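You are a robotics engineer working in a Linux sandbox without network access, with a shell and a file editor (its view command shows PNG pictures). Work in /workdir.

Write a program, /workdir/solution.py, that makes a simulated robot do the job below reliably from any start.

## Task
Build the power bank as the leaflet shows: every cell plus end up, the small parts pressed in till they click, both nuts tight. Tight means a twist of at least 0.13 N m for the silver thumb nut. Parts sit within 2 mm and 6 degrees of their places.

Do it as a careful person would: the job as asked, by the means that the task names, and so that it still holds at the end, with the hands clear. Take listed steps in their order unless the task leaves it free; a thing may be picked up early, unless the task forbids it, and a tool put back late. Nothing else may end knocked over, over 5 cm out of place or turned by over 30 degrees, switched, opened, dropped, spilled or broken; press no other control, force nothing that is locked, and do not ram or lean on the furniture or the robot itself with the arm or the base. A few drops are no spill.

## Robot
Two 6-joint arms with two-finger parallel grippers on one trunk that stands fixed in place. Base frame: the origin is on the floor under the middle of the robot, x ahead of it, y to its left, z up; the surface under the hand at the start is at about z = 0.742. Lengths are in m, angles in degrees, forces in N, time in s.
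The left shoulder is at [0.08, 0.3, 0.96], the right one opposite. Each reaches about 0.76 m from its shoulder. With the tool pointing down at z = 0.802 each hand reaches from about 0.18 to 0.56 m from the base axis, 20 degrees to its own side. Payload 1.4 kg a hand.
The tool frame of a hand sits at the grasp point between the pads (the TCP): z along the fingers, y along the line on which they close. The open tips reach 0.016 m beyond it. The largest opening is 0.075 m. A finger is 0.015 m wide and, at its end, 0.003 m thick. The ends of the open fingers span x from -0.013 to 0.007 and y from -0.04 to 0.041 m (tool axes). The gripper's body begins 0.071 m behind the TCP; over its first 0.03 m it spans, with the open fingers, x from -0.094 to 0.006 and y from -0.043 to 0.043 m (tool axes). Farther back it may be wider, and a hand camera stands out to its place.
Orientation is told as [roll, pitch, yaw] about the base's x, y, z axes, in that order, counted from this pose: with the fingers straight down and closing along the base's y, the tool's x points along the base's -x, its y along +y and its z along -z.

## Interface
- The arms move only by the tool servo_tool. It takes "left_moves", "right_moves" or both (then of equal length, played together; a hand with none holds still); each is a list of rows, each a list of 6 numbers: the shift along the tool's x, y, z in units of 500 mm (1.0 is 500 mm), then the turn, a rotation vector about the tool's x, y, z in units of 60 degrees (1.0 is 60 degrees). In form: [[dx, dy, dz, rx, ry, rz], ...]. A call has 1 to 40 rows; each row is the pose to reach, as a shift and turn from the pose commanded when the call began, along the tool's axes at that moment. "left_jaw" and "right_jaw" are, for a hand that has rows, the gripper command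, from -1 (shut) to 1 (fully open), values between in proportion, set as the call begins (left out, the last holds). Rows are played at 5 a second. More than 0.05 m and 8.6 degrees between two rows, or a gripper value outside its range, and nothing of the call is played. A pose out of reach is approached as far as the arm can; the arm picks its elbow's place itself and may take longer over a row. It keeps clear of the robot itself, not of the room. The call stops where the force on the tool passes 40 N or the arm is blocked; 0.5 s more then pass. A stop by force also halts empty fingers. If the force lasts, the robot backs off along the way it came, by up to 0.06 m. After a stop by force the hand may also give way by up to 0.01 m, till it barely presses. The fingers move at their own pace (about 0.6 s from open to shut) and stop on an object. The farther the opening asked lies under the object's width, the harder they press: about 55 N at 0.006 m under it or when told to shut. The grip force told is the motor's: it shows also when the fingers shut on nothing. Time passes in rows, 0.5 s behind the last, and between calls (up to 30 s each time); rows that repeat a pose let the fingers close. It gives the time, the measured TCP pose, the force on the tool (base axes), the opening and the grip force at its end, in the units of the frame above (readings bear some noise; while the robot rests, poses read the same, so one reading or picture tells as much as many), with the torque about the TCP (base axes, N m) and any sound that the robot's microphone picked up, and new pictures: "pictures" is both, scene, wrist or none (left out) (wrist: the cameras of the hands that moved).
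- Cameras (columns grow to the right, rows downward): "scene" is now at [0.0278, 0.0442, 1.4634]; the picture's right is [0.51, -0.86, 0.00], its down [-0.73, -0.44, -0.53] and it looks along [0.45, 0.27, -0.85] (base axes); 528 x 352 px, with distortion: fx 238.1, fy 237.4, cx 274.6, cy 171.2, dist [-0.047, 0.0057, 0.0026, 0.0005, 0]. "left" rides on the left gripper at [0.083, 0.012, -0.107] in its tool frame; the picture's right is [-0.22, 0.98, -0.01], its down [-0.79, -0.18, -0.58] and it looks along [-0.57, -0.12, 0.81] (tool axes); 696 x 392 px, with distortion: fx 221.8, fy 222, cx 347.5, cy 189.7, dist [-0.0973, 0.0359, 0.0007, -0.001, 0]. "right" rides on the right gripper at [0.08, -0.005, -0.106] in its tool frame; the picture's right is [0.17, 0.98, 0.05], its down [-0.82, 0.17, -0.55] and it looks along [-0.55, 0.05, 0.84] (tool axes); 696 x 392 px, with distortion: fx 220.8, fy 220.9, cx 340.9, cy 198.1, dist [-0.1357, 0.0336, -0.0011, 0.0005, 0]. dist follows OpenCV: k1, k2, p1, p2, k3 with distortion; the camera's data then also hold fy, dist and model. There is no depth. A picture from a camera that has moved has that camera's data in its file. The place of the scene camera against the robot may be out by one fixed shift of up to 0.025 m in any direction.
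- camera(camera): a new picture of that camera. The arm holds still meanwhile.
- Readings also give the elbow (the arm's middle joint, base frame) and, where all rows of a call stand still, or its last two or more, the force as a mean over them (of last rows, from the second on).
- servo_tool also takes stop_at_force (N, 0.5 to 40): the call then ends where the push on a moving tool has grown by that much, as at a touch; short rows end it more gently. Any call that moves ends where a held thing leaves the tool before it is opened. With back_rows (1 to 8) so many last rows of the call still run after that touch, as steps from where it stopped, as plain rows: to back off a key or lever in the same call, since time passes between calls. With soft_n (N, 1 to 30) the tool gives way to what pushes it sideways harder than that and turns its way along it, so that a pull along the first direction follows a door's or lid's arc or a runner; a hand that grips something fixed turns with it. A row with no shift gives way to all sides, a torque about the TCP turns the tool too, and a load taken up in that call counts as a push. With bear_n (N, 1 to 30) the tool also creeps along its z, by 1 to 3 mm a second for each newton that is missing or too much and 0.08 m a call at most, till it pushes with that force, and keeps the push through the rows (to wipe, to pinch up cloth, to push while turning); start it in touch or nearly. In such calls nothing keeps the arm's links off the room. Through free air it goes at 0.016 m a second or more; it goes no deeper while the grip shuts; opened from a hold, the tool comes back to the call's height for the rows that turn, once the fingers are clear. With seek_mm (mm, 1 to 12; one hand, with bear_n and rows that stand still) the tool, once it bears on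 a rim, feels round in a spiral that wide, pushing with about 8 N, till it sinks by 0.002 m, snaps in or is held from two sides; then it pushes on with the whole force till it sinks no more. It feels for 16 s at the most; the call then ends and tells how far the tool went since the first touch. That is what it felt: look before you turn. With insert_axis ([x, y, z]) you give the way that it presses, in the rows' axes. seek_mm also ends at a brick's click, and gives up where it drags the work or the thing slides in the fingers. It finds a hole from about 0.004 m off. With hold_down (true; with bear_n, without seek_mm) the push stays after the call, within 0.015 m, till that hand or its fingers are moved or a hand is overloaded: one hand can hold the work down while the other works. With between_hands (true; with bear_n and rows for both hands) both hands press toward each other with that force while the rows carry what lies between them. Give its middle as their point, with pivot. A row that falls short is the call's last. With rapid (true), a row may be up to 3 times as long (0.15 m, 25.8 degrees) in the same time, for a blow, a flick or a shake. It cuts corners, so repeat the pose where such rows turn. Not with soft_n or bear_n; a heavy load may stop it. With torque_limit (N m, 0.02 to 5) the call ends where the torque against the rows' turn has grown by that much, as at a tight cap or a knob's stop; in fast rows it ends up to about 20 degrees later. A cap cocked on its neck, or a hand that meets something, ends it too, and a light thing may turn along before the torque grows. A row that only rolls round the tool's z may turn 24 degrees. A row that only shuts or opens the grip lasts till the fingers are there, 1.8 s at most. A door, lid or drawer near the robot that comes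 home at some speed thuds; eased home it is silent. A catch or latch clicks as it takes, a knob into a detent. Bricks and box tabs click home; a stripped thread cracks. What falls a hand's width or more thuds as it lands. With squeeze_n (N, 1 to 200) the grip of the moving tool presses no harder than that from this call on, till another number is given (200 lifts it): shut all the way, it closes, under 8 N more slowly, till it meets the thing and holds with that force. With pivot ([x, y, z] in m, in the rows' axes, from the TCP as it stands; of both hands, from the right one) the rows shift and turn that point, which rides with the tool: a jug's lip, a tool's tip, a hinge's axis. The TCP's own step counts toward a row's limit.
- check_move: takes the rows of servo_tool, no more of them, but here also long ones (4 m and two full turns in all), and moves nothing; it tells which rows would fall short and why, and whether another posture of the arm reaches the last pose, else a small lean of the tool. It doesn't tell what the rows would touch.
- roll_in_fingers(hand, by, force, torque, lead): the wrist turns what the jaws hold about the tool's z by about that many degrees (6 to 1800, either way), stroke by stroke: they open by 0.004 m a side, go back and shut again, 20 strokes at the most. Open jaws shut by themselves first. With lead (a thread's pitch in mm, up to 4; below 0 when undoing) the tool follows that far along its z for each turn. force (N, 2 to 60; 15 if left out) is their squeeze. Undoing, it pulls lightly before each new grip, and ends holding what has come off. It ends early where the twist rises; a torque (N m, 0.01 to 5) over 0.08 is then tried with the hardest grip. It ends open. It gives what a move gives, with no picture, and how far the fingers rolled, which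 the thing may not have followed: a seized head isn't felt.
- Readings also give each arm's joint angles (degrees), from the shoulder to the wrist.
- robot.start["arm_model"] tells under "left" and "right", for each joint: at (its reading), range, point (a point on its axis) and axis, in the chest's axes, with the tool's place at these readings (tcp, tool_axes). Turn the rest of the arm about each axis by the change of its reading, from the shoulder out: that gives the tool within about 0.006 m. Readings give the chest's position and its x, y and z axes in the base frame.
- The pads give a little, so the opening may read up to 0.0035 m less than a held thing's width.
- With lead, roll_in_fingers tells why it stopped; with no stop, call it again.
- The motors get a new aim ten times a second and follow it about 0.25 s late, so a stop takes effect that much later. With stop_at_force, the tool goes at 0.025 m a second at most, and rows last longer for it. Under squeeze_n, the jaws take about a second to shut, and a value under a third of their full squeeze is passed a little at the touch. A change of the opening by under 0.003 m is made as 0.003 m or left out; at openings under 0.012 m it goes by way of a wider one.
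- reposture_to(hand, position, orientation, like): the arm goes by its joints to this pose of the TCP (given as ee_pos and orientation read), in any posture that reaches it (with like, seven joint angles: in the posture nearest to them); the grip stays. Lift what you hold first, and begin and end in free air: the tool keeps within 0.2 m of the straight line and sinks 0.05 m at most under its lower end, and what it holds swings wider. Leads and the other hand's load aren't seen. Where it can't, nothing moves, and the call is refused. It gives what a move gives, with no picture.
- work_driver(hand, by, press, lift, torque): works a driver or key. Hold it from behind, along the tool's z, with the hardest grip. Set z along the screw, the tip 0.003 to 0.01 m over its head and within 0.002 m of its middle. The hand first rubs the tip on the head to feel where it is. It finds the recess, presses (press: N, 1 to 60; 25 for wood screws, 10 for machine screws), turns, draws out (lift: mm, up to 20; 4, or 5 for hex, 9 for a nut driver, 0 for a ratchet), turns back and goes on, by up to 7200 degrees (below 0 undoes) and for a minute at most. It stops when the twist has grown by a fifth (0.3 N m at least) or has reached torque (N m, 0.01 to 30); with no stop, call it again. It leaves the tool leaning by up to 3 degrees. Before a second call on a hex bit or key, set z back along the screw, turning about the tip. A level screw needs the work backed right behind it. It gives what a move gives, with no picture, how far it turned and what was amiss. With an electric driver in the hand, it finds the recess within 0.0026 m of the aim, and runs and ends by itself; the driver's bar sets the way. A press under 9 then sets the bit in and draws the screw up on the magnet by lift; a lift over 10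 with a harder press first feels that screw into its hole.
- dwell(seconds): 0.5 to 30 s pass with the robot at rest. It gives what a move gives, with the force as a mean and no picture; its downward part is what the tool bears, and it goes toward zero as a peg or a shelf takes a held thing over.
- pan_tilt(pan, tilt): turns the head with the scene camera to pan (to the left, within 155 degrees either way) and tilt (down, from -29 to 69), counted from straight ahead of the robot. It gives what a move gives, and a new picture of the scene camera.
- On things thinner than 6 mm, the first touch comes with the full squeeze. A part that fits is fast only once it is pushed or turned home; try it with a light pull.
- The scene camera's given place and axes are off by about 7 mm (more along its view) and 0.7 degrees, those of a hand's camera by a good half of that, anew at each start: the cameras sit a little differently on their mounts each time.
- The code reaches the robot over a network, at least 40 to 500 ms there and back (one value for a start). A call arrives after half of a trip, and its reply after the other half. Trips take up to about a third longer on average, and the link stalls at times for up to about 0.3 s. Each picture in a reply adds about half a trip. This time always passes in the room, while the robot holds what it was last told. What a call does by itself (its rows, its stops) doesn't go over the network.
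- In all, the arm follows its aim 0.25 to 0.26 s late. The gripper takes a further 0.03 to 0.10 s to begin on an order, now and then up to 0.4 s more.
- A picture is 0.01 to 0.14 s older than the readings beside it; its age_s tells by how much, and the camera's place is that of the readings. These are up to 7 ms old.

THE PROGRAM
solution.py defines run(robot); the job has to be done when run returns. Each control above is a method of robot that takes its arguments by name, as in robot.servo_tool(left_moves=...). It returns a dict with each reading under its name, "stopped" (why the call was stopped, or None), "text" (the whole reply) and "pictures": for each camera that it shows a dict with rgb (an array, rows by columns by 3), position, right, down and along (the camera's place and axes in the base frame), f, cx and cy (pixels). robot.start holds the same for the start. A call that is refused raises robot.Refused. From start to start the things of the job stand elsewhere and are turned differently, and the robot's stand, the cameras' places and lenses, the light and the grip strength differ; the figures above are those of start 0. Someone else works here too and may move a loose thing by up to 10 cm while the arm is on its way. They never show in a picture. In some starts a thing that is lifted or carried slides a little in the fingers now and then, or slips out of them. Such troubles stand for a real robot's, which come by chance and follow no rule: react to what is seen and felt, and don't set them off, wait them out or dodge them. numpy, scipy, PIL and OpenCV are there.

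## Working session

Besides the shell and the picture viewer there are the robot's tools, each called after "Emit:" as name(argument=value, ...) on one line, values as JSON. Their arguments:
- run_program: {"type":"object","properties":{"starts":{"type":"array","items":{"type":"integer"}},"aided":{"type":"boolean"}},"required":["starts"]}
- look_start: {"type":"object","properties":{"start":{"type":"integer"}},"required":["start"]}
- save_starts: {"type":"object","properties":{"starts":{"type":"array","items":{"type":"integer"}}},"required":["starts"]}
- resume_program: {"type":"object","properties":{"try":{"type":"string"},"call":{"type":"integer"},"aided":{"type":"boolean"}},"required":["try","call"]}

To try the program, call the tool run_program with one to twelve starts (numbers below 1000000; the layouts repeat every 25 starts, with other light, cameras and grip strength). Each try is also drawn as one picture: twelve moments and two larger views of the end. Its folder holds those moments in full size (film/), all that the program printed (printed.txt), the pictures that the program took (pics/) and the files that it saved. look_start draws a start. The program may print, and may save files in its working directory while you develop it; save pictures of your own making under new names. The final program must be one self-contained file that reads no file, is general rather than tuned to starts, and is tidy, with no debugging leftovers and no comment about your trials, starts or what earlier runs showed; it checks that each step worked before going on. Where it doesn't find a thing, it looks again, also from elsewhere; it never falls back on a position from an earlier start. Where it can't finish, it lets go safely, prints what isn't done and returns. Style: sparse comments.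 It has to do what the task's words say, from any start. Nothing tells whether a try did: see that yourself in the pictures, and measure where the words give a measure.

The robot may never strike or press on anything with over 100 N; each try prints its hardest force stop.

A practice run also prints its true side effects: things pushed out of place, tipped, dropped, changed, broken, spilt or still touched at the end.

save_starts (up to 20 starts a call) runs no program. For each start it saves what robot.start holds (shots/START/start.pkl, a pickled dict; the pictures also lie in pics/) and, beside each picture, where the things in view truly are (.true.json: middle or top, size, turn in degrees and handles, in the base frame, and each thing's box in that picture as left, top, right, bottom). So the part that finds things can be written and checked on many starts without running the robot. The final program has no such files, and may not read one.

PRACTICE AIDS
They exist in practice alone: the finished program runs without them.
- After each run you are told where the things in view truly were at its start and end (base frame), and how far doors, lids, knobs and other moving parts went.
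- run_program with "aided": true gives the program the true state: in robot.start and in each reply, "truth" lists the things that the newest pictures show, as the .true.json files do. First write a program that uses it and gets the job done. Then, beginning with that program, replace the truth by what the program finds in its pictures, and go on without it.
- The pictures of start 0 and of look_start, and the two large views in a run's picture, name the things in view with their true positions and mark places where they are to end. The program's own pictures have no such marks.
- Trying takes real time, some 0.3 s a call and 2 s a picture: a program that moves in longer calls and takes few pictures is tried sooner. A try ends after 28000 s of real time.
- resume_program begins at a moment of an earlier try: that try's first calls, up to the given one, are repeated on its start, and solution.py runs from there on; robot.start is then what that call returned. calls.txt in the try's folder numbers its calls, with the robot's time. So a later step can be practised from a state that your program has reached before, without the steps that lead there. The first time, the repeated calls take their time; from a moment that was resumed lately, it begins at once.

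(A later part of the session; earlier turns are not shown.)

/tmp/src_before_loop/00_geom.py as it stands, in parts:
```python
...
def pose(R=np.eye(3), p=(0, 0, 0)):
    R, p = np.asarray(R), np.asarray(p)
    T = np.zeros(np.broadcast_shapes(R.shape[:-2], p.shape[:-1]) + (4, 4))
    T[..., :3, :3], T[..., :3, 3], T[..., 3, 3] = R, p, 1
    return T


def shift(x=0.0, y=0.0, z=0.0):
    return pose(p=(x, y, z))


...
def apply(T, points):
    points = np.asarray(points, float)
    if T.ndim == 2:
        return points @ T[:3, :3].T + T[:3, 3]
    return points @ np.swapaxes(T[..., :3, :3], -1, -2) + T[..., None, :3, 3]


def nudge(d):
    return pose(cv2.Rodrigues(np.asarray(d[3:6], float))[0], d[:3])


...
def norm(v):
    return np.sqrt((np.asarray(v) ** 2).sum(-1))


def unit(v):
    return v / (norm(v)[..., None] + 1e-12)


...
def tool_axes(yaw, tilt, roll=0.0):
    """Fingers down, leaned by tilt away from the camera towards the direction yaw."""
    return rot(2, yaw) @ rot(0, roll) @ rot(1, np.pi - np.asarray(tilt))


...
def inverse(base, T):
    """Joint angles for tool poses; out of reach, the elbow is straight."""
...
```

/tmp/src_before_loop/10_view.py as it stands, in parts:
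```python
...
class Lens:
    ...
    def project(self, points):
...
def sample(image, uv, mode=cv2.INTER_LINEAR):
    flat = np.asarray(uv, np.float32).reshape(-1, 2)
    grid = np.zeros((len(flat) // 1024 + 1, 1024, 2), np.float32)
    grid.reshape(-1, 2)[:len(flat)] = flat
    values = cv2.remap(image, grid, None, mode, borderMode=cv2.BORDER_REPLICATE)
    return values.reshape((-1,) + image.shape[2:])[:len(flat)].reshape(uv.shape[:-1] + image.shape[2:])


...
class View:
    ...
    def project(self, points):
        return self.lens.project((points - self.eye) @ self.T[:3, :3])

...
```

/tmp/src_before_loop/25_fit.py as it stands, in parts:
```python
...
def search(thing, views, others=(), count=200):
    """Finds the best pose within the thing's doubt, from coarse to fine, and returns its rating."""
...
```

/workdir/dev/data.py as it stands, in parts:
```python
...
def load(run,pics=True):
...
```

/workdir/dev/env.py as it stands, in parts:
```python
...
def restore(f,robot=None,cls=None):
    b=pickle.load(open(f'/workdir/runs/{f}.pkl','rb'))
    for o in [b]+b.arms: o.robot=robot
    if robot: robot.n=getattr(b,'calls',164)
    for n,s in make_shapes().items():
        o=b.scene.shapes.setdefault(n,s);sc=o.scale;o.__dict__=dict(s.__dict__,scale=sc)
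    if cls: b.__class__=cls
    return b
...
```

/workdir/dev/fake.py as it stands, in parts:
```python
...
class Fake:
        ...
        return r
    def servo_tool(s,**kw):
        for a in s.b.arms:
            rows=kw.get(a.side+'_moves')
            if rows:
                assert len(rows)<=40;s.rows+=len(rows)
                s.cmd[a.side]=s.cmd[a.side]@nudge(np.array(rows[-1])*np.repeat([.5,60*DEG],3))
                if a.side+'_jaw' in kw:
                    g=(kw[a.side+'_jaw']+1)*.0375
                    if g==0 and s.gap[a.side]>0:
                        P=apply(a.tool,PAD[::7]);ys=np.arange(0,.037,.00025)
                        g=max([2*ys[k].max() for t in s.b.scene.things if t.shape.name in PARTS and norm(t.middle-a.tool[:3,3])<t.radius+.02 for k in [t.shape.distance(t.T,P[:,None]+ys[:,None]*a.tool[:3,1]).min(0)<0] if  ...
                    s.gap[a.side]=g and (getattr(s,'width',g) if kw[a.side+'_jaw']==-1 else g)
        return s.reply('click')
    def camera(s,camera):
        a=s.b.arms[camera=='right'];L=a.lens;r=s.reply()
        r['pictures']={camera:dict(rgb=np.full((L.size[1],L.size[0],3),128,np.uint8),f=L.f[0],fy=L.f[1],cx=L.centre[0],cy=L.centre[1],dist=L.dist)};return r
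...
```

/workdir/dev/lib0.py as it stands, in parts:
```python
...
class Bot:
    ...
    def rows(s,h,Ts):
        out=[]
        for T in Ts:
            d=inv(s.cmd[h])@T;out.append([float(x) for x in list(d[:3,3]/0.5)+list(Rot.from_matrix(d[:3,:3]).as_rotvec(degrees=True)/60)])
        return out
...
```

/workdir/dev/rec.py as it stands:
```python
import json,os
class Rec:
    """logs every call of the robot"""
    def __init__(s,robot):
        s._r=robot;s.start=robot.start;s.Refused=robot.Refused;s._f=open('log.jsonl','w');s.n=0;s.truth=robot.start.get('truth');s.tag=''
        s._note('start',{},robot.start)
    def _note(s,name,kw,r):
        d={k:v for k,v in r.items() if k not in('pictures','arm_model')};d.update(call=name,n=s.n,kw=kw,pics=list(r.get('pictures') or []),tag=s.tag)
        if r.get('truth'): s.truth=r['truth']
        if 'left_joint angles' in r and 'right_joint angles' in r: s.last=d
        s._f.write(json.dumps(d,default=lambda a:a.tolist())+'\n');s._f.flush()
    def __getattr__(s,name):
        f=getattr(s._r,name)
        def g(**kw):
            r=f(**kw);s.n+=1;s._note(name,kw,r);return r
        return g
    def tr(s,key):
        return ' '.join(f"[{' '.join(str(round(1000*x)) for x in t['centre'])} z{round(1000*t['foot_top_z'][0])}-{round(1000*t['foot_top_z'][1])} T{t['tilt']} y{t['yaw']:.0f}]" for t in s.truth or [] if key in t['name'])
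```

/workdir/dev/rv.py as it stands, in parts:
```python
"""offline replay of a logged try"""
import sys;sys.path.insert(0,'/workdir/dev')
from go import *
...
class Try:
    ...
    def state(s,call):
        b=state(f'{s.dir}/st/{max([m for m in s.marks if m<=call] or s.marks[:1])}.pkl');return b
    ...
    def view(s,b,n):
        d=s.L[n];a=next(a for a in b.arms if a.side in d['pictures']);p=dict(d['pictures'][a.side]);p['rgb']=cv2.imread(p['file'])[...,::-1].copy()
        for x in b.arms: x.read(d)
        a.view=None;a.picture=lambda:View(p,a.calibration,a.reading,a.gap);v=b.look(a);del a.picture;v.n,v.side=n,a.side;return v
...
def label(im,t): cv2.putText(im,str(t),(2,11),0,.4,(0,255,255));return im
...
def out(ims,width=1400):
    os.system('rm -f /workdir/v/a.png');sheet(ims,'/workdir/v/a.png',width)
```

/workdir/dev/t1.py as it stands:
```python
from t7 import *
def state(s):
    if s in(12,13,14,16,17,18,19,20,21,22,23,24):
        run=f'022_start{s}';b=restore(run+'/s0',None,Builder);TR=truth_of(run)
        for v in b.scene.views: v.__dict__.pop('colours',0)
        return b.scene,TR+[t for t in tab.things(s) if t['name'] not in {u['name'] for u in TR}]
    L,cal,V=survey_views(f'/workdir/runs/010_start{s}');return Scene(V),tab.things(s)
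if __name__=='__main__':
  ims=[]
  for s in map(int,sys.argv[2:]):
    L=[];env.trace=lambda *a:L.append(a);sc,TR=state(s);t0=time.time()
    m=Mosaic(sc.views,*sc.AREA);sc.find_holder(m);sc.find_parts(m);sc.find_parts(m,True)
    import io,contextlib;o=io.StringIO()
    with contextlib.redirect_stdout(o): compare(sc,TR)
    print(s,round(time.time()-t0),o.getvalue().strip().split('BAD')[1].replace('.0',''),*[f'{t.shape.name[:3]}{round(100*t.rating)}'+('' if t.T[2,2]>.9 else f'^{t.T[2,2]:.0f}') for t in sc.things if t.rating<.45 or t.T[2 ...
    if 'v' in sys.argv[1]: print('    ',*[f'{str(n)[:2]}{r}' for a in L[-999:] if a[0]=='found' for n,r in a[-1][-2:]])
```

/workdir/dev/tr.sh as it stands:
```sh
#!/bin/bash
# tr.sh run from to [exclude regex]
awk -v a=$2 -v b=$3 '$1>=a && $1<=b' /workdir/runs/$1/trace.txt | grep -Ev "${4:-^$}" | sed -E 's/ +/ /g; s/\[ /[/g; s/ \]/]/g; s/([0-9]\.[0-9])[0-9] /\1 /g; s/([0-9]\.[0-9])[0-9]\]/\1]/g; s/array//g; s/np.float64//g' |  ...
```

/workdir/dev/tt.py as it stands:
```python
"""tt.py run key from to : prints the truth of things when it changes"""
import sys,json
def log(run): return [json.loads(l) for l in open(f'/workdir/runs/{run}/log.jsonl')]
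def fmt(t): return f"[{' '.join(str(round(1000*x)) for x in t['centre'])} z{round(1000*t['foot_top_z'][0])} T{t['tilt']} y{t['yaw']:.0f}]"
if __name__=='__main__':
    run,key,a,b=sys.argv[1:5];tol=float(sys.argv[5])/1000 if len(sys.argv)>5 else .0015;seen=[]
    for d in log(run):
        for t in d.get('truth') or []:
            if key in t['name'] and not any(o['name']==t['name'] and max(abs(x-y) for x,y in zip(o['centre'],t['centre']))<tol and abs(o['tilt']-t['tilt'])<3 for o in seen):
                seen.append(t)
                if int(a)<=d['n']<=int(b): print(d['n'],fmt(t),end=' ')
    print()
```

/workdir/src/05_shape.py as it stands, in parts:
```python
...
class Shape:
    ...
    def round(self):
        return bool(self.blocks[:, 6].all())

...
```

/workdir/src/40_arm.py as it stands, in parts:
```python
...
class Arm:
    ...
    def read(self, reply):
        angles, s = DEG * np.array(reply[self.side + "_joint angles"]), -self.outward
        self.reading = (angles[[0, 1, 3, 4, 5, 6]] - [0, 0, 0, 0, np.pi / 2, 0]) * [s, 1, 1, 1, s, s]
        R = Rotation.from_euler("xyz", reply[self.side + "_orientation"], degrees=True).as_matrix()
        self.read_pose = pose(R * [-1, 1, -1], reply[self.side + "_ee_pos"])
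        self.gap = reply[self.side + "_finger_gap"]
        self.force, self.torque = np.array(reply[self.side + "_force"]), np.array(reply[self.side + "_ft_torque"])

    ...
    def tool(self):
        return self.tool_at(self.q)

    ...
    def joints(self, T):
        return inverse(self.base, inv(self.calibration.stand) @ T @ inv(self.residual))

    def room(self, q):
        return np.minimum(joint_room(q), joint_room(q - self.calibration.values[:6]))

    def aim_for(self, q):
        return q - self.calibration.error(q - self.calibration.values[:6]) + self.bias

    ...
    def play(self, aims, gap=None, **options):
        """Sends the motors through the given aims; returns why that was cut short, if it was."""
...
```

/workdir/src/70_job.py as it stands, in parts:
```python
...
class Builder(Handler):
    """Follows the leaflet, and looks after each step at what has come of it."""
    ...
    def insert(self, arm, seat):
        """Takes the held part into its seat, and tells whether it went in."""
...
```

View /workdir/v/a.png

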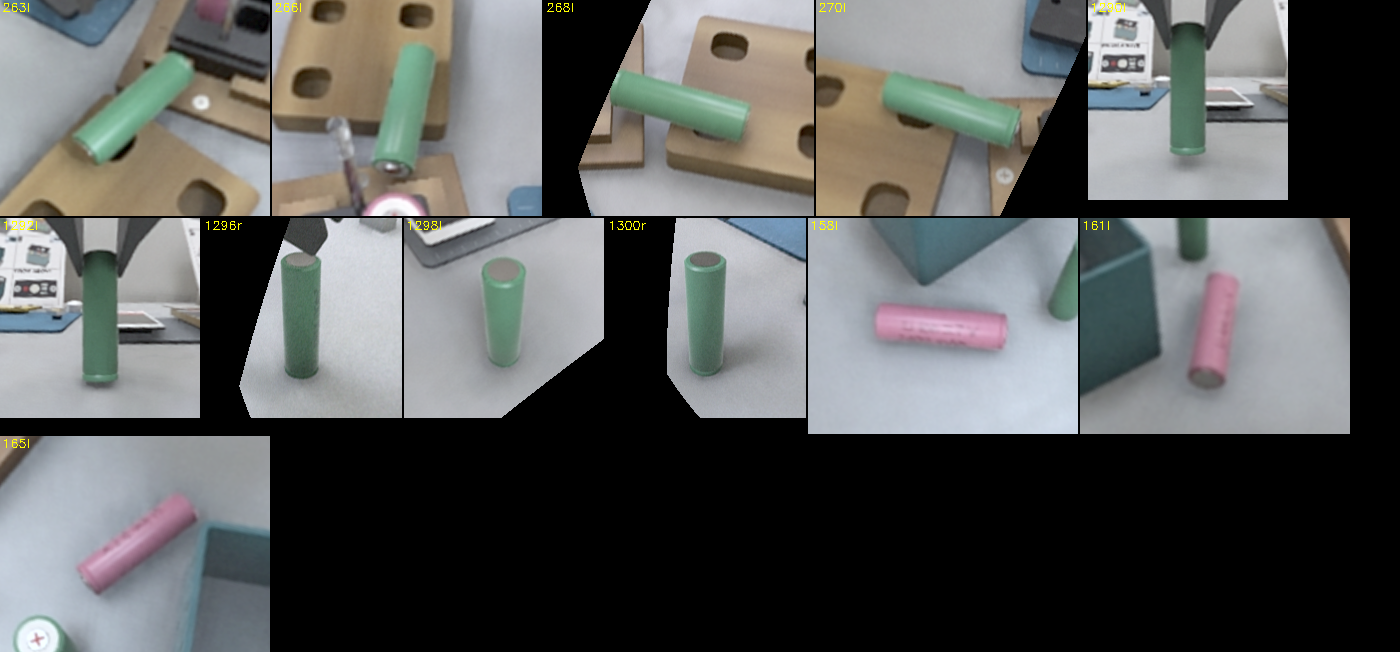

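```bash
cd /workdir; dev/tr.sh 043_start4 335 350; dev/tr.sh 043_start4 743 756;  dev/tr.sh 043_start4 828 842; cat > /tmp/a.py <<'E'
import sys;sys.path.insert(0,'/workdir/dev')
from rv import *
r=Try('043.4');b=r.state(300);a=b.arms[0];print(a.calibration.values[:6]/DEG)
for n in [n for n,d in r.L.items() if d.get('stopped')][:12]:
    d=r.L[n];a.read(r.L[n-1]);q0=a.reading;T0=a.read_pose;a.read(d);rows=d['kw']['left_moves'];k=int(d['stopped'].split()[3])-1
    want=inverse(a.base,T0@nudge(np.array(rows[k])*np.repeat([.5,60*DEG],3)))
    print(n,k,len(rows),(q0/DEG).round(),(a.reading/DEG).round(),(want/DEG).round(),(a.tool[:3,3]/MM).round(),a.force,d['time']-r.L[n-1].get('time',np.nan))
print(r.L[345]['text'][:900])
E
python /tmp/a.py
```

```text
337 press 5 [1.4 -2.7 1.1] 
338 press 10 [-4.5 2.4 11.1] 
344 inspect pink cell [0.2 -1.4 -0.1 -1.6 0.2 -1.6] 0.5 0.71
344 ADV 2 pink cell t 847 cpu 60
344 ADV 3 pink cell t 847 cpu 60
344 plan pink cell [639.7 -29.0 779.3] right 2.5 50
345 STOP stopped in row 39 (left hand): the arm was blocked; the commanded pose is now the measured one 
346 TROUBLE stopped in row 39 (left hand): the arm was blocked; the commanded pose is now the measured one
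346 ADV 3 pink cell t 858 cpu 60
346 plan pink cell [639.7 -29.0 779.3] right 2.6 55
348 seen [1.1 1.8 -0.6] 0.5 0.9 38
350 miss [0.3 -1.8 1.2] 1.2 35
743 miss [-0.1 0.6 -0.4] 0.8 10
743 seen [-0.0 0.7 0.3] 0.5 0.8 10
745 gap 17.3 18.2
746 gauge [-6.1 0.9 -6.5 0.4 19.5 -0.5] [11, 13] 0.4 None
746 ADV 10 lamp chip t 1774 cpu 91
749 STOP stopped in row 3 (left hand): the arm was blocked; the commanded pose is now the measured one 
750 TROUBLE stopped in row 3 (left hand): the arm was blocked; the commanded pose is now the measured one
750 ADV 10 lamp chip t 1785 cpu 92
752 STOP stopped in row 4 (left hand): the arm was blocked; the commanded pose is now the measured one 
753 TROUBLE stopped in row 4 (left hand): the arm was blocked; the commanded pose is now the measured one
753 ADV 10 lamp chip t 1788 cpu 92
755 STOP stopped in row 3 (left hand): the arm was blocked; the commanded pose is now the measured one 
756 TROUBLE stopped in row 3 (left hand): the arm was blocked; the commanded pose is now the measured one
756 ADV 10 lamp chip t 1791 cpu 93
830 inspect port block [-0.3 0.4 0.8 1.7 -1.2 0.6] 0.3 0.73
830 ADV 12 sleeve t 1940 cpu 99
830 plan sleeve [719.3 57.8 781.6] right 8.4 60
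832 STOP stopped in row 4 (left hand): the arm was blocked; the commanded pose is now the measured one 
833 TROUBLE stopped in row 4 (left hand): the arm was blocked; the commanded pose is now the measured one
833 ADV 12 sleeve t 1952 cpu 100
833 plan sleeve [719.3 57.8 781.6] right 8.6 60
836 seen [13.8 -9.0 -0.2] 0.0 0.0 0
836 TROUBLE the sleeve is no longer where it was
836 ADV 12 sleeve t 1961 cpu 100
837 STOP stopped in row 4 (left hand): the arm was blocked; the commanded pose is now the measured one 
838 TROUBLE stopped in row 4 (left hand): the arm was blocked; the commanded pose is now the measured one
838 ADV 12 sleeve t 1964 cpu 100
839 STOP stopped in row 3 (left hand): the arm was blocked; the commanded pose is now the measured one 
840 TROUBLE stopped in row 3 (left hand): the arm was blocked; the commanded pose is now the measured one
840 ADV 12 sleeve t 1966 cpu 100
841 STOP stopped in row 3 (left hand): the arm was blocked; the commanded pose is now the measured one 
842 TROUBLE stopped in row 3 (left hand): the arm was blocked; the commanded pose is now the measured one
842 ADV 12 sleeve t 1968 cpu 101
[-1.66 -0.18  0.25 -0.38 -0.58 -2.73]
345 38 40 [-39.  48.  76.   6.  16.  15.] [40.  2. 99. 62.  3.  5.] [ 44.  -0. 101.  64.   1.   4.] [301. 488. 986.] [-0.4  0.1  0.2] nan
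386 32 38 [-30.  51.  64.  63.  15. -77.] [ 42.   3.  97.  71.   3. -10.] [48.  0. 98. 72.  2. -5.] [278. 467. 989.] [0.3 0.7 0.2] nan
440 23 33 [-16.  60.  39.  75.  15. -49.] [ 32.  15.  83.  73.   5. -14.] [ 39.  10.  87.  72.   4. -10.] [357. 446. 993.] [-0.9  0.   0.1] nan
643 4 7 [42.  2. 99. 65.  2.  4.] [ 48.  -2. 101.  69.   1.   3.] [ 54.  -5. 103.  71.   1.   3.] [239. 493. 995.] [ 0.   0.4 -0.5] 1.599999999999909
749 2 34 [ 57.  -6. 104.  71.   0.   2.] [ 55.  -6. 104.  71.   1.   2.] [ 49.  -2. 102.  66.   1.   1.] [202. 496. 995.] [-0.6  0.7  0.1] nan
752 3 34 [ 55.  -6. 104.  71.   1.   2.] [ 52.  -4. 103.  70.   1.   3.] [ 46.   0. 100.  64.   2.   4.] [217. 493. 994.] [0.  0.9 1.6] nan
755 2 32 [ 52.  -4. 103.  70.   1.   3.] [ 50.  -3. 102.  70.   1.   2.] [45.  1. 99. 67.  1. -0.] [227. 490. 993.] [0.3 1.1 0.7] nan
758 3 29 [ 50.  -3. 102.  70.   1.   2.] [ 47.  -1. 100.  73.   2.   1.] [41.  7. 93. 70.  5. -2.] [240. 479. 996.] [-0.2  0.4 -0.2] nan
761 1 28 [ 47.  -1. 100.  73.   2.   1.] [47. -0. 99. 73.  2.  0.] [42.  4. 96. 70.  4. -1.] [244. 478. 995.] [ 0.  -0.1  0.2] nan
832 3 4 [ 50.  -3. 104.  69.   1.  10.] [ 56.  -6. 104.  72.   1.   3.] [ 57.  -6. 104.  71.   1.   3.] [196. 497. 996.] [ 0.2 -0.4  0.3] 1.6000000000001364
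837 3 38 [ 56.  -6. 104.  72.   1.   3.] [ 53.  -4. 102.  74.   1.  -2.] [49. -0. 98. 71.  2. -7.] [ 212.  486. 1000.] [-1.7 -1.7 -1.6] nan
839 2 37 [ 53.  -4. 102.  74.   1.  -2.] [ 52.  -4. 101.  74.   1.  -4.] [ 48.   1.  96.  73.   2. -10.] [ 216.  484. 1000.] [ 0.4 -0.1  0.5] 1.2999999999999545
time: 857.3
left_ee_pos: [0.3008, 0.4976, 0.9915]
left_orientation: [-1.8, -17.1, 35.6]
left_force: [-0.4, 0.1, 0.2]
left_ft_torque: [-0.03, 0.01, 0.0]
left_finger_gap: 0.023
left_gripper_force: 0.0
left_joint angles: [-40.4, 2.5, 0.0, 98.9, 61.7, 86.8, -4.6]
left_elbow: [0.0841, 0.321, 1.2239]
right_ee_pos: [0.5738, -0.2424, 0.8913]
right_orientation: [5.4, -15.8, -6.4]
right_force: [-0.4, 1.0, -0.1]
right_ft_torque: [-0.03, -0.03, -0.02]
right_finger_gap: 0.0313
right_gripper_force: 0.0
right_joint angles: [4.7, 56.3, 0.0, 41.4, 65.9, 87.7, 10.7]
right_elbow: [0.299, -0.28, 1.1071]
left joints allow a turn about the tool's z of: [120.0, -130.0]
the left forearm leant on something, up to 11 N
chest position: [-0.0001, 0.0, 0.9599]
chest axes: [[1.0, 0.0, 0.0001], [0.0, 1.0, 0.0001], [-0.0001, -0.0001, 1.0]]
head pan, tilt: [-7.5, 60.6]
stops so far: 1
stopped in row 39 (left hand): the 
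```

```bash
cd /workdir; python - <<'E'
import glob,json,re
for f in sorted(glob.glob('runs/0*/log.jsonl')):
    o=[]
    for l in open(f):
        if 'leant' in l:
            d=json.loads(l);m=re.search(r'the (\w+) ([\w ]+) leant on (.*?), up to (\d+)',d['text']);s=m[1]
            o.append(f"{d['n']}:{s[0]} {m[2]} {m[4]}N {[round(x) for i,x in enumerate(d[s+'_joint angles']) if i in(0,1,3)]}")
    if o: print(f.split('/')[1],len(o),*o[:5])
E
ls runs/043_start4/film; python - <<'E'
import cv2,numpy as np,glob
F=sorted(glob.glob('/workdir/runs/043_start4/film/*'));a=cv2.imread(F[0]);b=cv2.imread(sorted(glob.glob('/workdir/runs/043_start4/pics/*scene.png'))[-1]);print(a.shape)
cv2.imwrite('/workdir/v/a.png',np.hstack([cv2.resize(x,(660,440)) for x in(a,b)]))
E
```

```text
010_start4 2 4:l forearm 4N [-18, 12, 103] 24:l forearm 4N [-54, -5, 104]
027_start8 1 705:r forearm 19N [17, 44, 110]
043_start4 21 211:l forearm 21N [39, 34, 90] 345:l forearm 11N [-40, 2, 99] 386:l forearm 12N [-42, 3, 97] 440:l forearm 18N [-32, 15, 83] 642:l forearm 15N [-42, 2, 99]
00_0s.png
01_43s.png
02_116s.png
03_199s.png
04_322s.png
05_509s.png
06_704s.png
07_976s.png
08_1211s.png
09_1492s.png
10_1750s.png
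11_2042s.png
(400, 640, 3)
```

View /workdir/v/a.png

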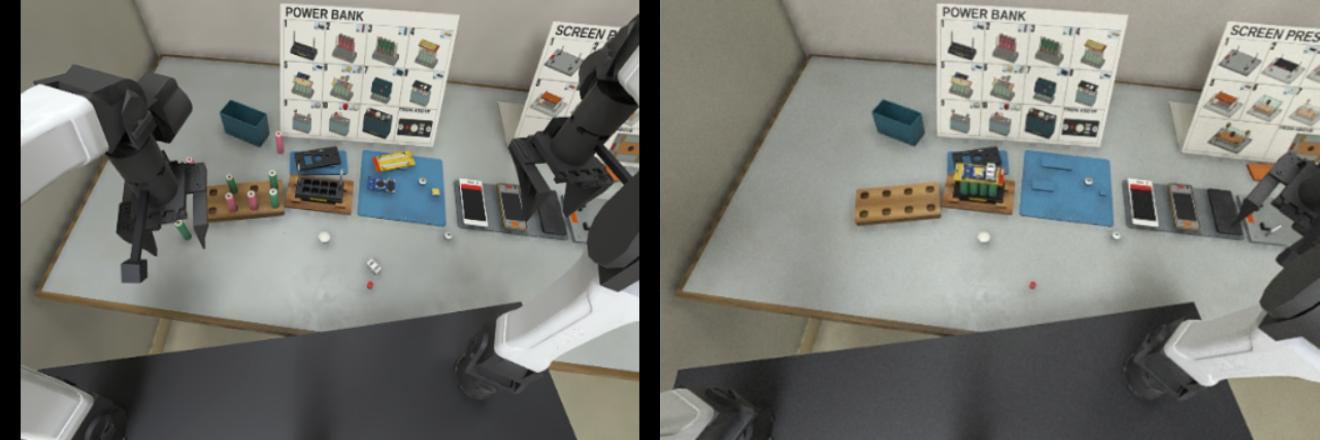

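```bash
cd /workdir; cat > /tmp/a.py <<'E'
import sys,re;sys.path.insert(0,'/workdir/dev')
from rv import *
r=Try('043.4');b=r.state(300);a=b.arms[0]
for n,d in r.L.items():
    if d['call']=='servo_tool' and 'left_moves' in d['kw'] and n<800:
        a.read(r.L[n-1]);q0=a.reading;T0=a.read_pose;a.read(d);rows=d['kw']['left_moves']
        Q=np.array([inverse(a.base,T0@nudge(np.array(x)*np.repeat([.5,60*DEG],3))) for x in rows]);m=re.search(r'up to (\d+)',d['text'])
        if m or Q[:,0].max()>30*DEG or np.ptp(Q[:,0])>45*DEG: print(n,len(rows),(q0[:4]/DEG).astype(int),(a.reading[:4]/DEG).astype(int),(abs(np.diff(Q,axis=0)).max(0)/DEG).round(1)[:4],m and m[1],'STOP' if d['stopped'] else '')
print(r.L[211]['text'][-420:])
E
python /tmp/a.py | tr -s ' '; dev/tr.sh 043_start4 205 216
```

```text
1 21 [-26 7 96 75] [ 54 -5 103 71] [3.9 0.7 0.4 0.2] None 
4 12 [ 54 -5 103 71] [ 17 10 102 61] [3.7 1.8 0.2 1. ] None 
24 21 [-29 16 99 37] [ 54 -5 103 70] [4. 1.1 0.3 1.6] None 
71 40 [ 54 -5 103 70] [-41 31 96 29] [2.4 0.9 0.3 1.1] None 
197 40 [-46 33 96 27] [ 47 -2 103 67] [2.4 1.3 0.4 1.2] None 
198 5 [ 47 -2 103 67] [ 56 -6 104 71] [2.4 0.9 0.2 1. ] None 
211 40 [ 56 -6 104 71] [-38 33 90 40] [2.4 1. 0.4 0.8] 21 
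252 40 [-55 40 88 34] [-3 38 95 0] [2.3 2.7 1.2 3.3] None 
345 40 [-39 47 76 6] [40 2 98 61] [2.4 1.3 1.7 1.8] 11 STOP
360 36 [40 2 98 61] [-29 50 64 63] [2. 1.4 1. 0.1] None 
386 38 [-29 50 64 63] [42 3 97 71] [2.4 1.8 1.1 0.4] 12 STOP
400 26 [42 3 97 71] [-15 59 38 74] [2.3 2.3 2.4 0.3] None 
440 33 [-15 59 38 74] [32 14 83 72] [2.4 2.2 2.1 0.3] 18 STOP
456 38 [31 14 83 72] [-56 24 105 31] [2.4 0.5 0.6 1.1] None 
642 40 [-42 48 71 14] [42 1 98 64] [2.4 1.3 1.7 1.9] 15 
643 7 [42 1 98 64] [ 48 -2 101 69] [2.3 1.2 0.9 1.2] 15 STOP
649 40 [ 48 -2 101 69] [-45 26 100 32] [2.4 0.7 0. 0.9] None 
713 40 [-46 26 100 32] [ 47 -3 103 68] [2.4 1.2 0.2 0.9] None 
714 5 [ 47 -3 103 68] [ 56 -6 104 71] [2.4 0.7 0.1 0.9] None 
749 34 [ 56 -6 104 71] [ 55 -5 104 70] [2.4 1.1 0.7 1.5] 23 STOP
752 34 [ 55 -5 104 70] [ 52 -4 103 70] [2.4 1.3 0.9 1.6] 21 STOP
755 32 [ 52 -4 103 70] [ 50 -3 102 70] [2.3 1.6 1.3 1. ] 25 STOP
758 29 [ 50 -3 102 70] [47 -1 99 72] [2.2 2.4 2.1 0.1] 24 STOP
761 28 [47 0 99 72] [46 0 99 72] [2.4 2. 1.7 1.2] 14 STOP
764 28 [46 0 99 72] [-17 58 43 72] [2.4 2.2 2.1 0. ] 25 
t_torque: [-0.05, -0.03, 0.01]
right_finger_gap: 0.0173
right_gripper_force: 28.5
right_joint angles: [18.5, 36.2, 0.0, 75.2, 43.8, 59.2, -50.7]
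right_elbow: [0.2272, -0.244, 1.173]
left joints allow a turn about the tool's z of: [50.0, -190.0]
the left forearm leant on something, up to 21 N
chest position: [0.0, 0.0, 0.9599]
chest axes: [[1.0, 0.0, 0.0], [0.0, 1.0, 0.0], [0.0, 0.0, 1.0]]
head pan, tilt: [-7.5, 60.6]
205 miss [-0.5 0.7 -0.9] 0.6 11
205 seen [0.0 -0.8 0.5] 0.3 0.7 11
207 gap 17.3 18.2
208 gauge [0.9 -0.5 0.2 -0.8 -1.1 -0.3] [35, 34] 0.9 None
208 ADV 1 pink cell t 519 cpu 50
214 gauge [1.0 1.5 0.5 0.5 -0.6 0.3] [45] 0.7 (([0.13, 0.26, 0.0]), 0.86)
216 miss [-1.4 -1.6 -1.9] 0.8 119
216 trim [-1.6 -1.8 -1.6 -1.8] 119
```

```bash
cd /workdir; cp solution.py dev/sol_dev.py; cat > solution.py <<'E'
import sys
sys.path.insert(0, '/workdir/dev')
from go import *
def run(robot):
    b=Builder(robot);a=b.arms[0]
    for p,t in((75,15),(30,10),(-60,15)): robot.pan_tilt(pan=p,tilt=t)
    a.play([a.aim_for(a.rest)])
    for p,t in((70,25),(120,25)): robot.pan_tilt(pan=p,tilt=t)
    a=b.arms[1];a.play([a.aim_for(a.joints(pose(tool_axes(80*DEG,95*DEG),(0.25,0.1,1.15))))]);robot.camera(camera='right')
E
```

```text
(no output)
```

Emit:
run_program(starts=[4], aided=true)

```text
start 4: the program ran to its end; ended at 22 s after 8 calls; force stops 0; side effects: none; picture: runs/044_start4/film.png
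truly, at the start (base frame, m): pink round cell middle [0.6, 0.214, 0.782], turned -169.0 degrees; pink round cell middle [0.651, -0.011, 0.782], turned 152.0 degrees; pink round cell middle [0.482, 0.115, 0.787], turned 6.0 degrees; pink round cell middle [0.481, 0.064, 0.787], turned 17.0 degrees; green round cell middle [0.533, 0.114, 0.787], turned -135.0 degrees; green round cell middle [0.531, 0.012, 0.787], turned -148.0 degrees; green round cell middle [0.433, 0.228, 0.782], turned 53.0 degrees; green round cell middle [0.48, 0.013, 0.787], turned -74.0 degrees; teal case sleeve middle [0.727, 0.078, 0.784], turned -124.0 degrees; yellow contact plate middle [0.572, -0.308, 0.762], turned 95.0 degrees; black top plate middle [0.604, -0.107, 0.764], turned 94.0 degrees; blue charge board middle [0.507, -0.258, 0.762], turned -109.0 degrees; white port block middle [0.303, -0.194, 0.757], turned -57.0 degrees; square lamp chip middle [0.468, -0.391, 0.762], turned 81.0 degrees; silver thumb nut middle [0.503, -0.367, 0.759], turned -155.0 degrees; silver thumb nut middle [0.353, -0.388, 0.756], turned 53.0 degrees
truly, at the end (base frame, m): pink round cell middle [0.6, 0.214, 0.782], turned -169.0 degrees; pink round cell middle [0.482, 0.115, 0.787], turned 6.0 degrees; pink round cell middle [0.481, 0.064, 0.787], turned 17.0 degrees; green round cell middle [0.533, 0.114, 0.787], turned -135.0 degrees; green round cell middle [0.433, 0.228, 0.782], turned 53.0 degrees; teal case sleeve middle [0.727, 0.078, 0.784], turned -124.0 degrees; yellow contact plate middle [0.572, -0.308, 0.762], turned 95.0 degrees; black top plate middle [0.604, -0.107, 0.764], turned 94.0 degrees; blue charge board middle [0.507, -0.258, 0.762], turned -109.0 degrees; white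 port block middle [0.303, -0.194, 0.757], turned -57.0 degrees; square lamp chip middle [0.468, -0.391, 0.762], turned 81.0 degrees; silver thumb nut middle [0.503, -0.367, 0.759], turned -155.0 degrees; silver thumb nut middle [0.353, -0.388, 0.756], turned 53.0 degrees; white lamp dome middle [0.385, -0.094, 0.758], turned -97.0 degrees; red push button middle [0.264, -0.177, 0.756], turned 62.0 degrees; wooden cell block middle [0.507, 0.089, 0.758], turned -91.0 degrees
```

```bash
cd /workdir; cp dev/sol_dev.py solution.py; python - <<'E'
import cv2,numpy as np,glob
F=sorted(glob.glob('/workdir/runs/044_start4/pics/*.png'))[3:];print(F)
I=[cv2.resize(cv2.imread(f),(480,320)) for f in F];cv2.imwrite('/workdir/v/a.png',np.vstack([np.hstack(I[:3]),np.hstack(I[3:6])]))
E
```

```text
['/workdir/runs/044_start4/pics/001_scene.png', '/workdir/runs/044_start4/pics/002_scene.png', '/workdir/runs/044_start4/pics/003_scene.png', '/workdir/runs/044_start4/pics/005_scene.png', '/workdir/runs/044_start4/pics/006_scene.png', '/workdir/runs/044_start4/pics/009_right.png']
```

View /workdir/v/a.png

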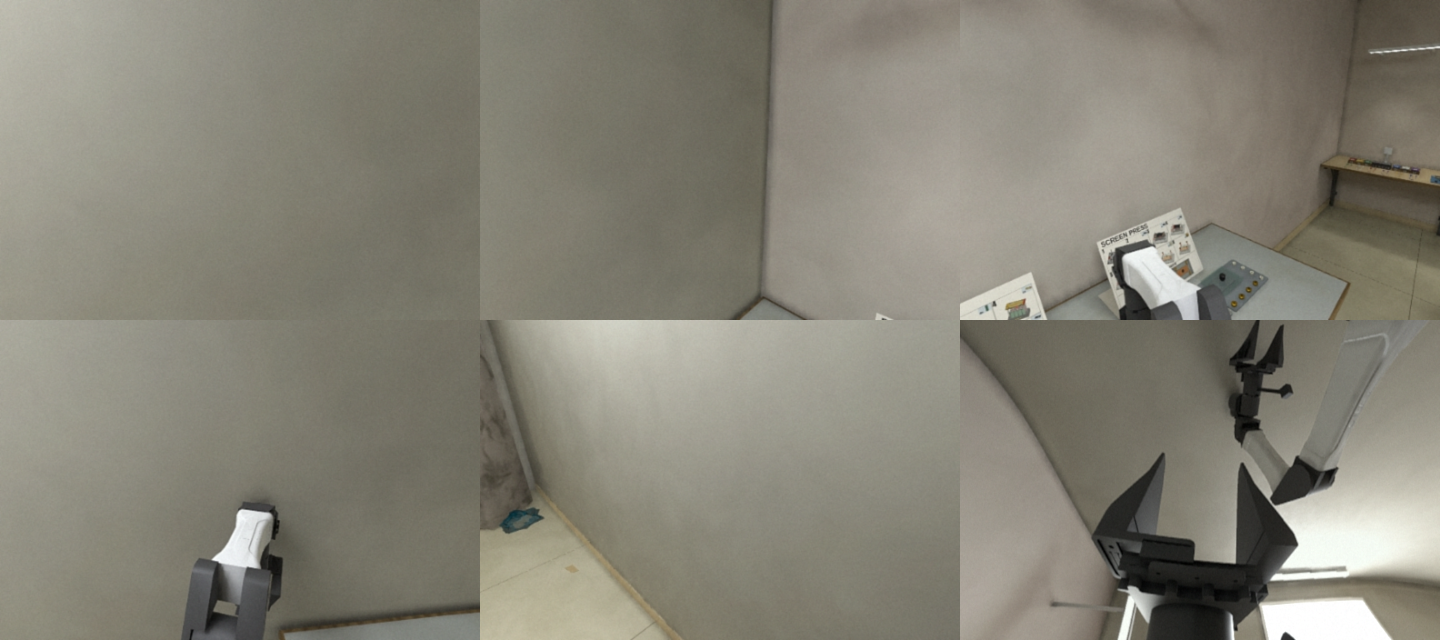

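```bash
cd /workdir; cat dev/mk.py | head -12; cat > /tmp/a.py <<'E'
import sys,re;sys.path.insert(0,'/workdir/dev')
from rv import *
def wall(view,centre):
    best=(0,)
    along,across=np.arange(-.25,.3,.01),np.arange(.35,1.,.003)
    tone=np.log(view.rgb.astype('f')+8)
    for turn in np.arange(-40,20.1,1)*DEG:
        T=pose(rot(2,turn),(*centre[:2],TABLE_GUESS))
        uv=view.project(apply(T,[[(x,y,0) for x in along] for y in across]))
        s=sample(tone,uv);step=np.minimum(norm(s[2:]-s[:-2]),.25)*(view.room(uv[2:])>1)
        sc=step.mean(1)
        best=max(best,(sc.max(),turn/DEG,across[1+sc.argmax()],T@shift(y=across[1+sc.argmax()])),key=lambda b:b[0])
    return best
ims=[]
for s in range(25):
    d=pickle.load(open(f'/workdir/shots/{s}/start.pkl','rb'));v=View(d['pictures']['scene']);b=restore(f'off/{s}');h=b.scene.holder.middle;c=0.52*unit(v.T[:3,2]*[1,1,0])
    w=wall(v,c);W=inv(w[3]);print(s,np.array(w[:3]),'holder',h[:2],'d %.2f'%-apply(W,h)[1],'base %.2f'%-apply(W,b.arms[0].base)[1],'part %.2f'%min(-apply(W,t.middle)[1] for t in b.scene.things),'leaf',[round(-apply(W,t.middle)[1].item(),2) for t in b.scene.boards])
    im=v.rgb[...,::-1].copy()
    for u in v.project(apply(w[3],[(x,0,0) for x in np.arange(-.25,.3,.05)])): cv2.circle(im,tuple(u.astype(int)),3,(0,0,255),-1)
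    ims.append(label(cv2.resize(im[:,:330],None,fx=.6,fy=.6,interpolation=cv2.INTER_AREA),s))
out(ims)
E
python /tmp/a.py
```

```text
"""saves a surveyed Builder for each layout"""
from t1 import *
class R0: pass
for s in map(int,sys.argv[1:]):
    L=[];env.trace=lambda *a:L.append(a)
    if s<12:
        D,cal,V=survey_views(f'/workdir/runs/010_start{s}');r=R0();r.start=D[0];b=Builder(r);b.scene=Scene(V)
        for a in b.arms: a.calibration=cal[a.side];a.reading=a.aim=a.aim_for(a.rest);a.command=forward(a.base,a.aim);a.gap=.02
    else: b=restore(f'022_start{s}/s0' if s!=15 else '016_start15/s0',None,Builder)
    sc=b.scene;b.last_seen=None;b.unsure=[];sc.risers=[]
    for v in sc.views: v.__dict__.pop('colours',0)
    m=Mosaic(sc.views,*sc.AREA);sc.find_holder(m);sc.find_parts(m);sc.find_parts(m,True);sc.map_table(m);sc.views=[]
0 [  0.19 -14.     0.9 ] holder [0.45 0.22] d 0.94 base 0.96 part 0.67 leaf [0.79, 1.41]
1 [0.14 9.   0.67] holder [0.45 0.34] d 0.57 base 0.55 part 0.21 leaf [0.64, 1.21]
2 [  0.18 -14.     0.55] holder [0.49 0.06] d 0.56 base 0.43 part 0.28 leaf [0.51]
3 [0.23 0.   0.54] holder [0.5  0.14] d 0.59 base 0.42 part 0.22 leaf [0.56, 1.19]
4 [  0.2  -15.     0.59] holder [ 0.49 -0.11] d 0.64 base 0.35 part 0.31 leaf [0.72]
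5 [ 0.23 12.    0.65] holder [0.53 0.14] d 0.56 base 0.31 part 0.27 leaf [0.47]
6 [ 0.23 12.    0.62] holder [0.53 0.09] d 0.59 base 0.28 part 0.27 leaf [0.52]
7 [ 0.25 -6.    0.52] holder [0.49 0.03] d 0.56 base 0.34 part 0.24 leaf [0.47]
8 [  0.25 -39.     0.66] holder [ 0.48 -0.14] d 0.61 base 0.52 part 0.25 leaf [0.63]
9 [  0.25 -14.     0.52] holder [ 0.53 -0.04] d 0.58 base 0.37 part 0.30 leaf [0.53]
10 [ 0.22 10.    0.62] holder [0.51 0.09] d 0.62 base 0.33 part 0.23 leaf [0.57, 1.32]
11 [  0.2  -29.     0.64] holder [ 0.45 -0.14] d 0.62 base 0.42 part 0.25 leaf [0.59]
12 [ 0.18 -4.    0.39] holder [ 0.52 -0.01] d 0.36 base 0.07 part 0.09 leaf [0.35, 1.03]
13 [  0.18 -11.     0.48] holder [0.47 0.08] d 0.54 base 0.40 part 0.19 leaf [0.42, 1.15]
14 [ 0.19 -9.    0.43] holder [0.5  0.06] d 0.37 base 0.21 part 0.08 leaf [0.31]
15 [ 0.25 -9.    0.66] holder [ 0.5  -0.02] d 0.57 base 0.33 part 0.28 leaf [0.51]
16 [  0.19 -34.     0.58] holder [ 0.49 -0.07] d 0.59 base 0.52 part 0.31 leaf [0.61]
17 [  0.25 -40.     0.66] holder [ 0.47 -0.19] d 0.60 base 0.48 part 0.21 leaf [0.46]
18 [ 0.16 -3.    0.59] holder [0.46 0.2 ] d 0.60 base 0.53 part 0.32 leaf [0.53, 1.24]
19 [ 0.15 17.    0.46] holder [0.49 0.25] d 0.30 base 0.12 part -0.00 leaf [0.37, 1.03]
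20 [0.25 1.   0.46] holder [ 0.54 -0.01] d 0.59 base 0.27 part 0.19 leaf [0.53, 1.32]
21 [ 0.23 10.    0.48] holder [0.47 0.16] d 0.59 base 0.37 part 0.28 leaf [0.63, 1.3]
22 [  0.21 -11.     0.66] holder [0.47 0.05] d 0.58 base 0.41 part 0.26 leaf [0.56, 1.25]
23 [0.21 7.   0.59] holder [0.53 0.11] d 0.60 base 0.36 part 0.27 leaf [0.68, 1.22]
24 [ 0.23 -2.    0.62] holder [0.46 0.04] d 0.59 base 0.34 part 0.29 leaf [0.64, 1.25]
```

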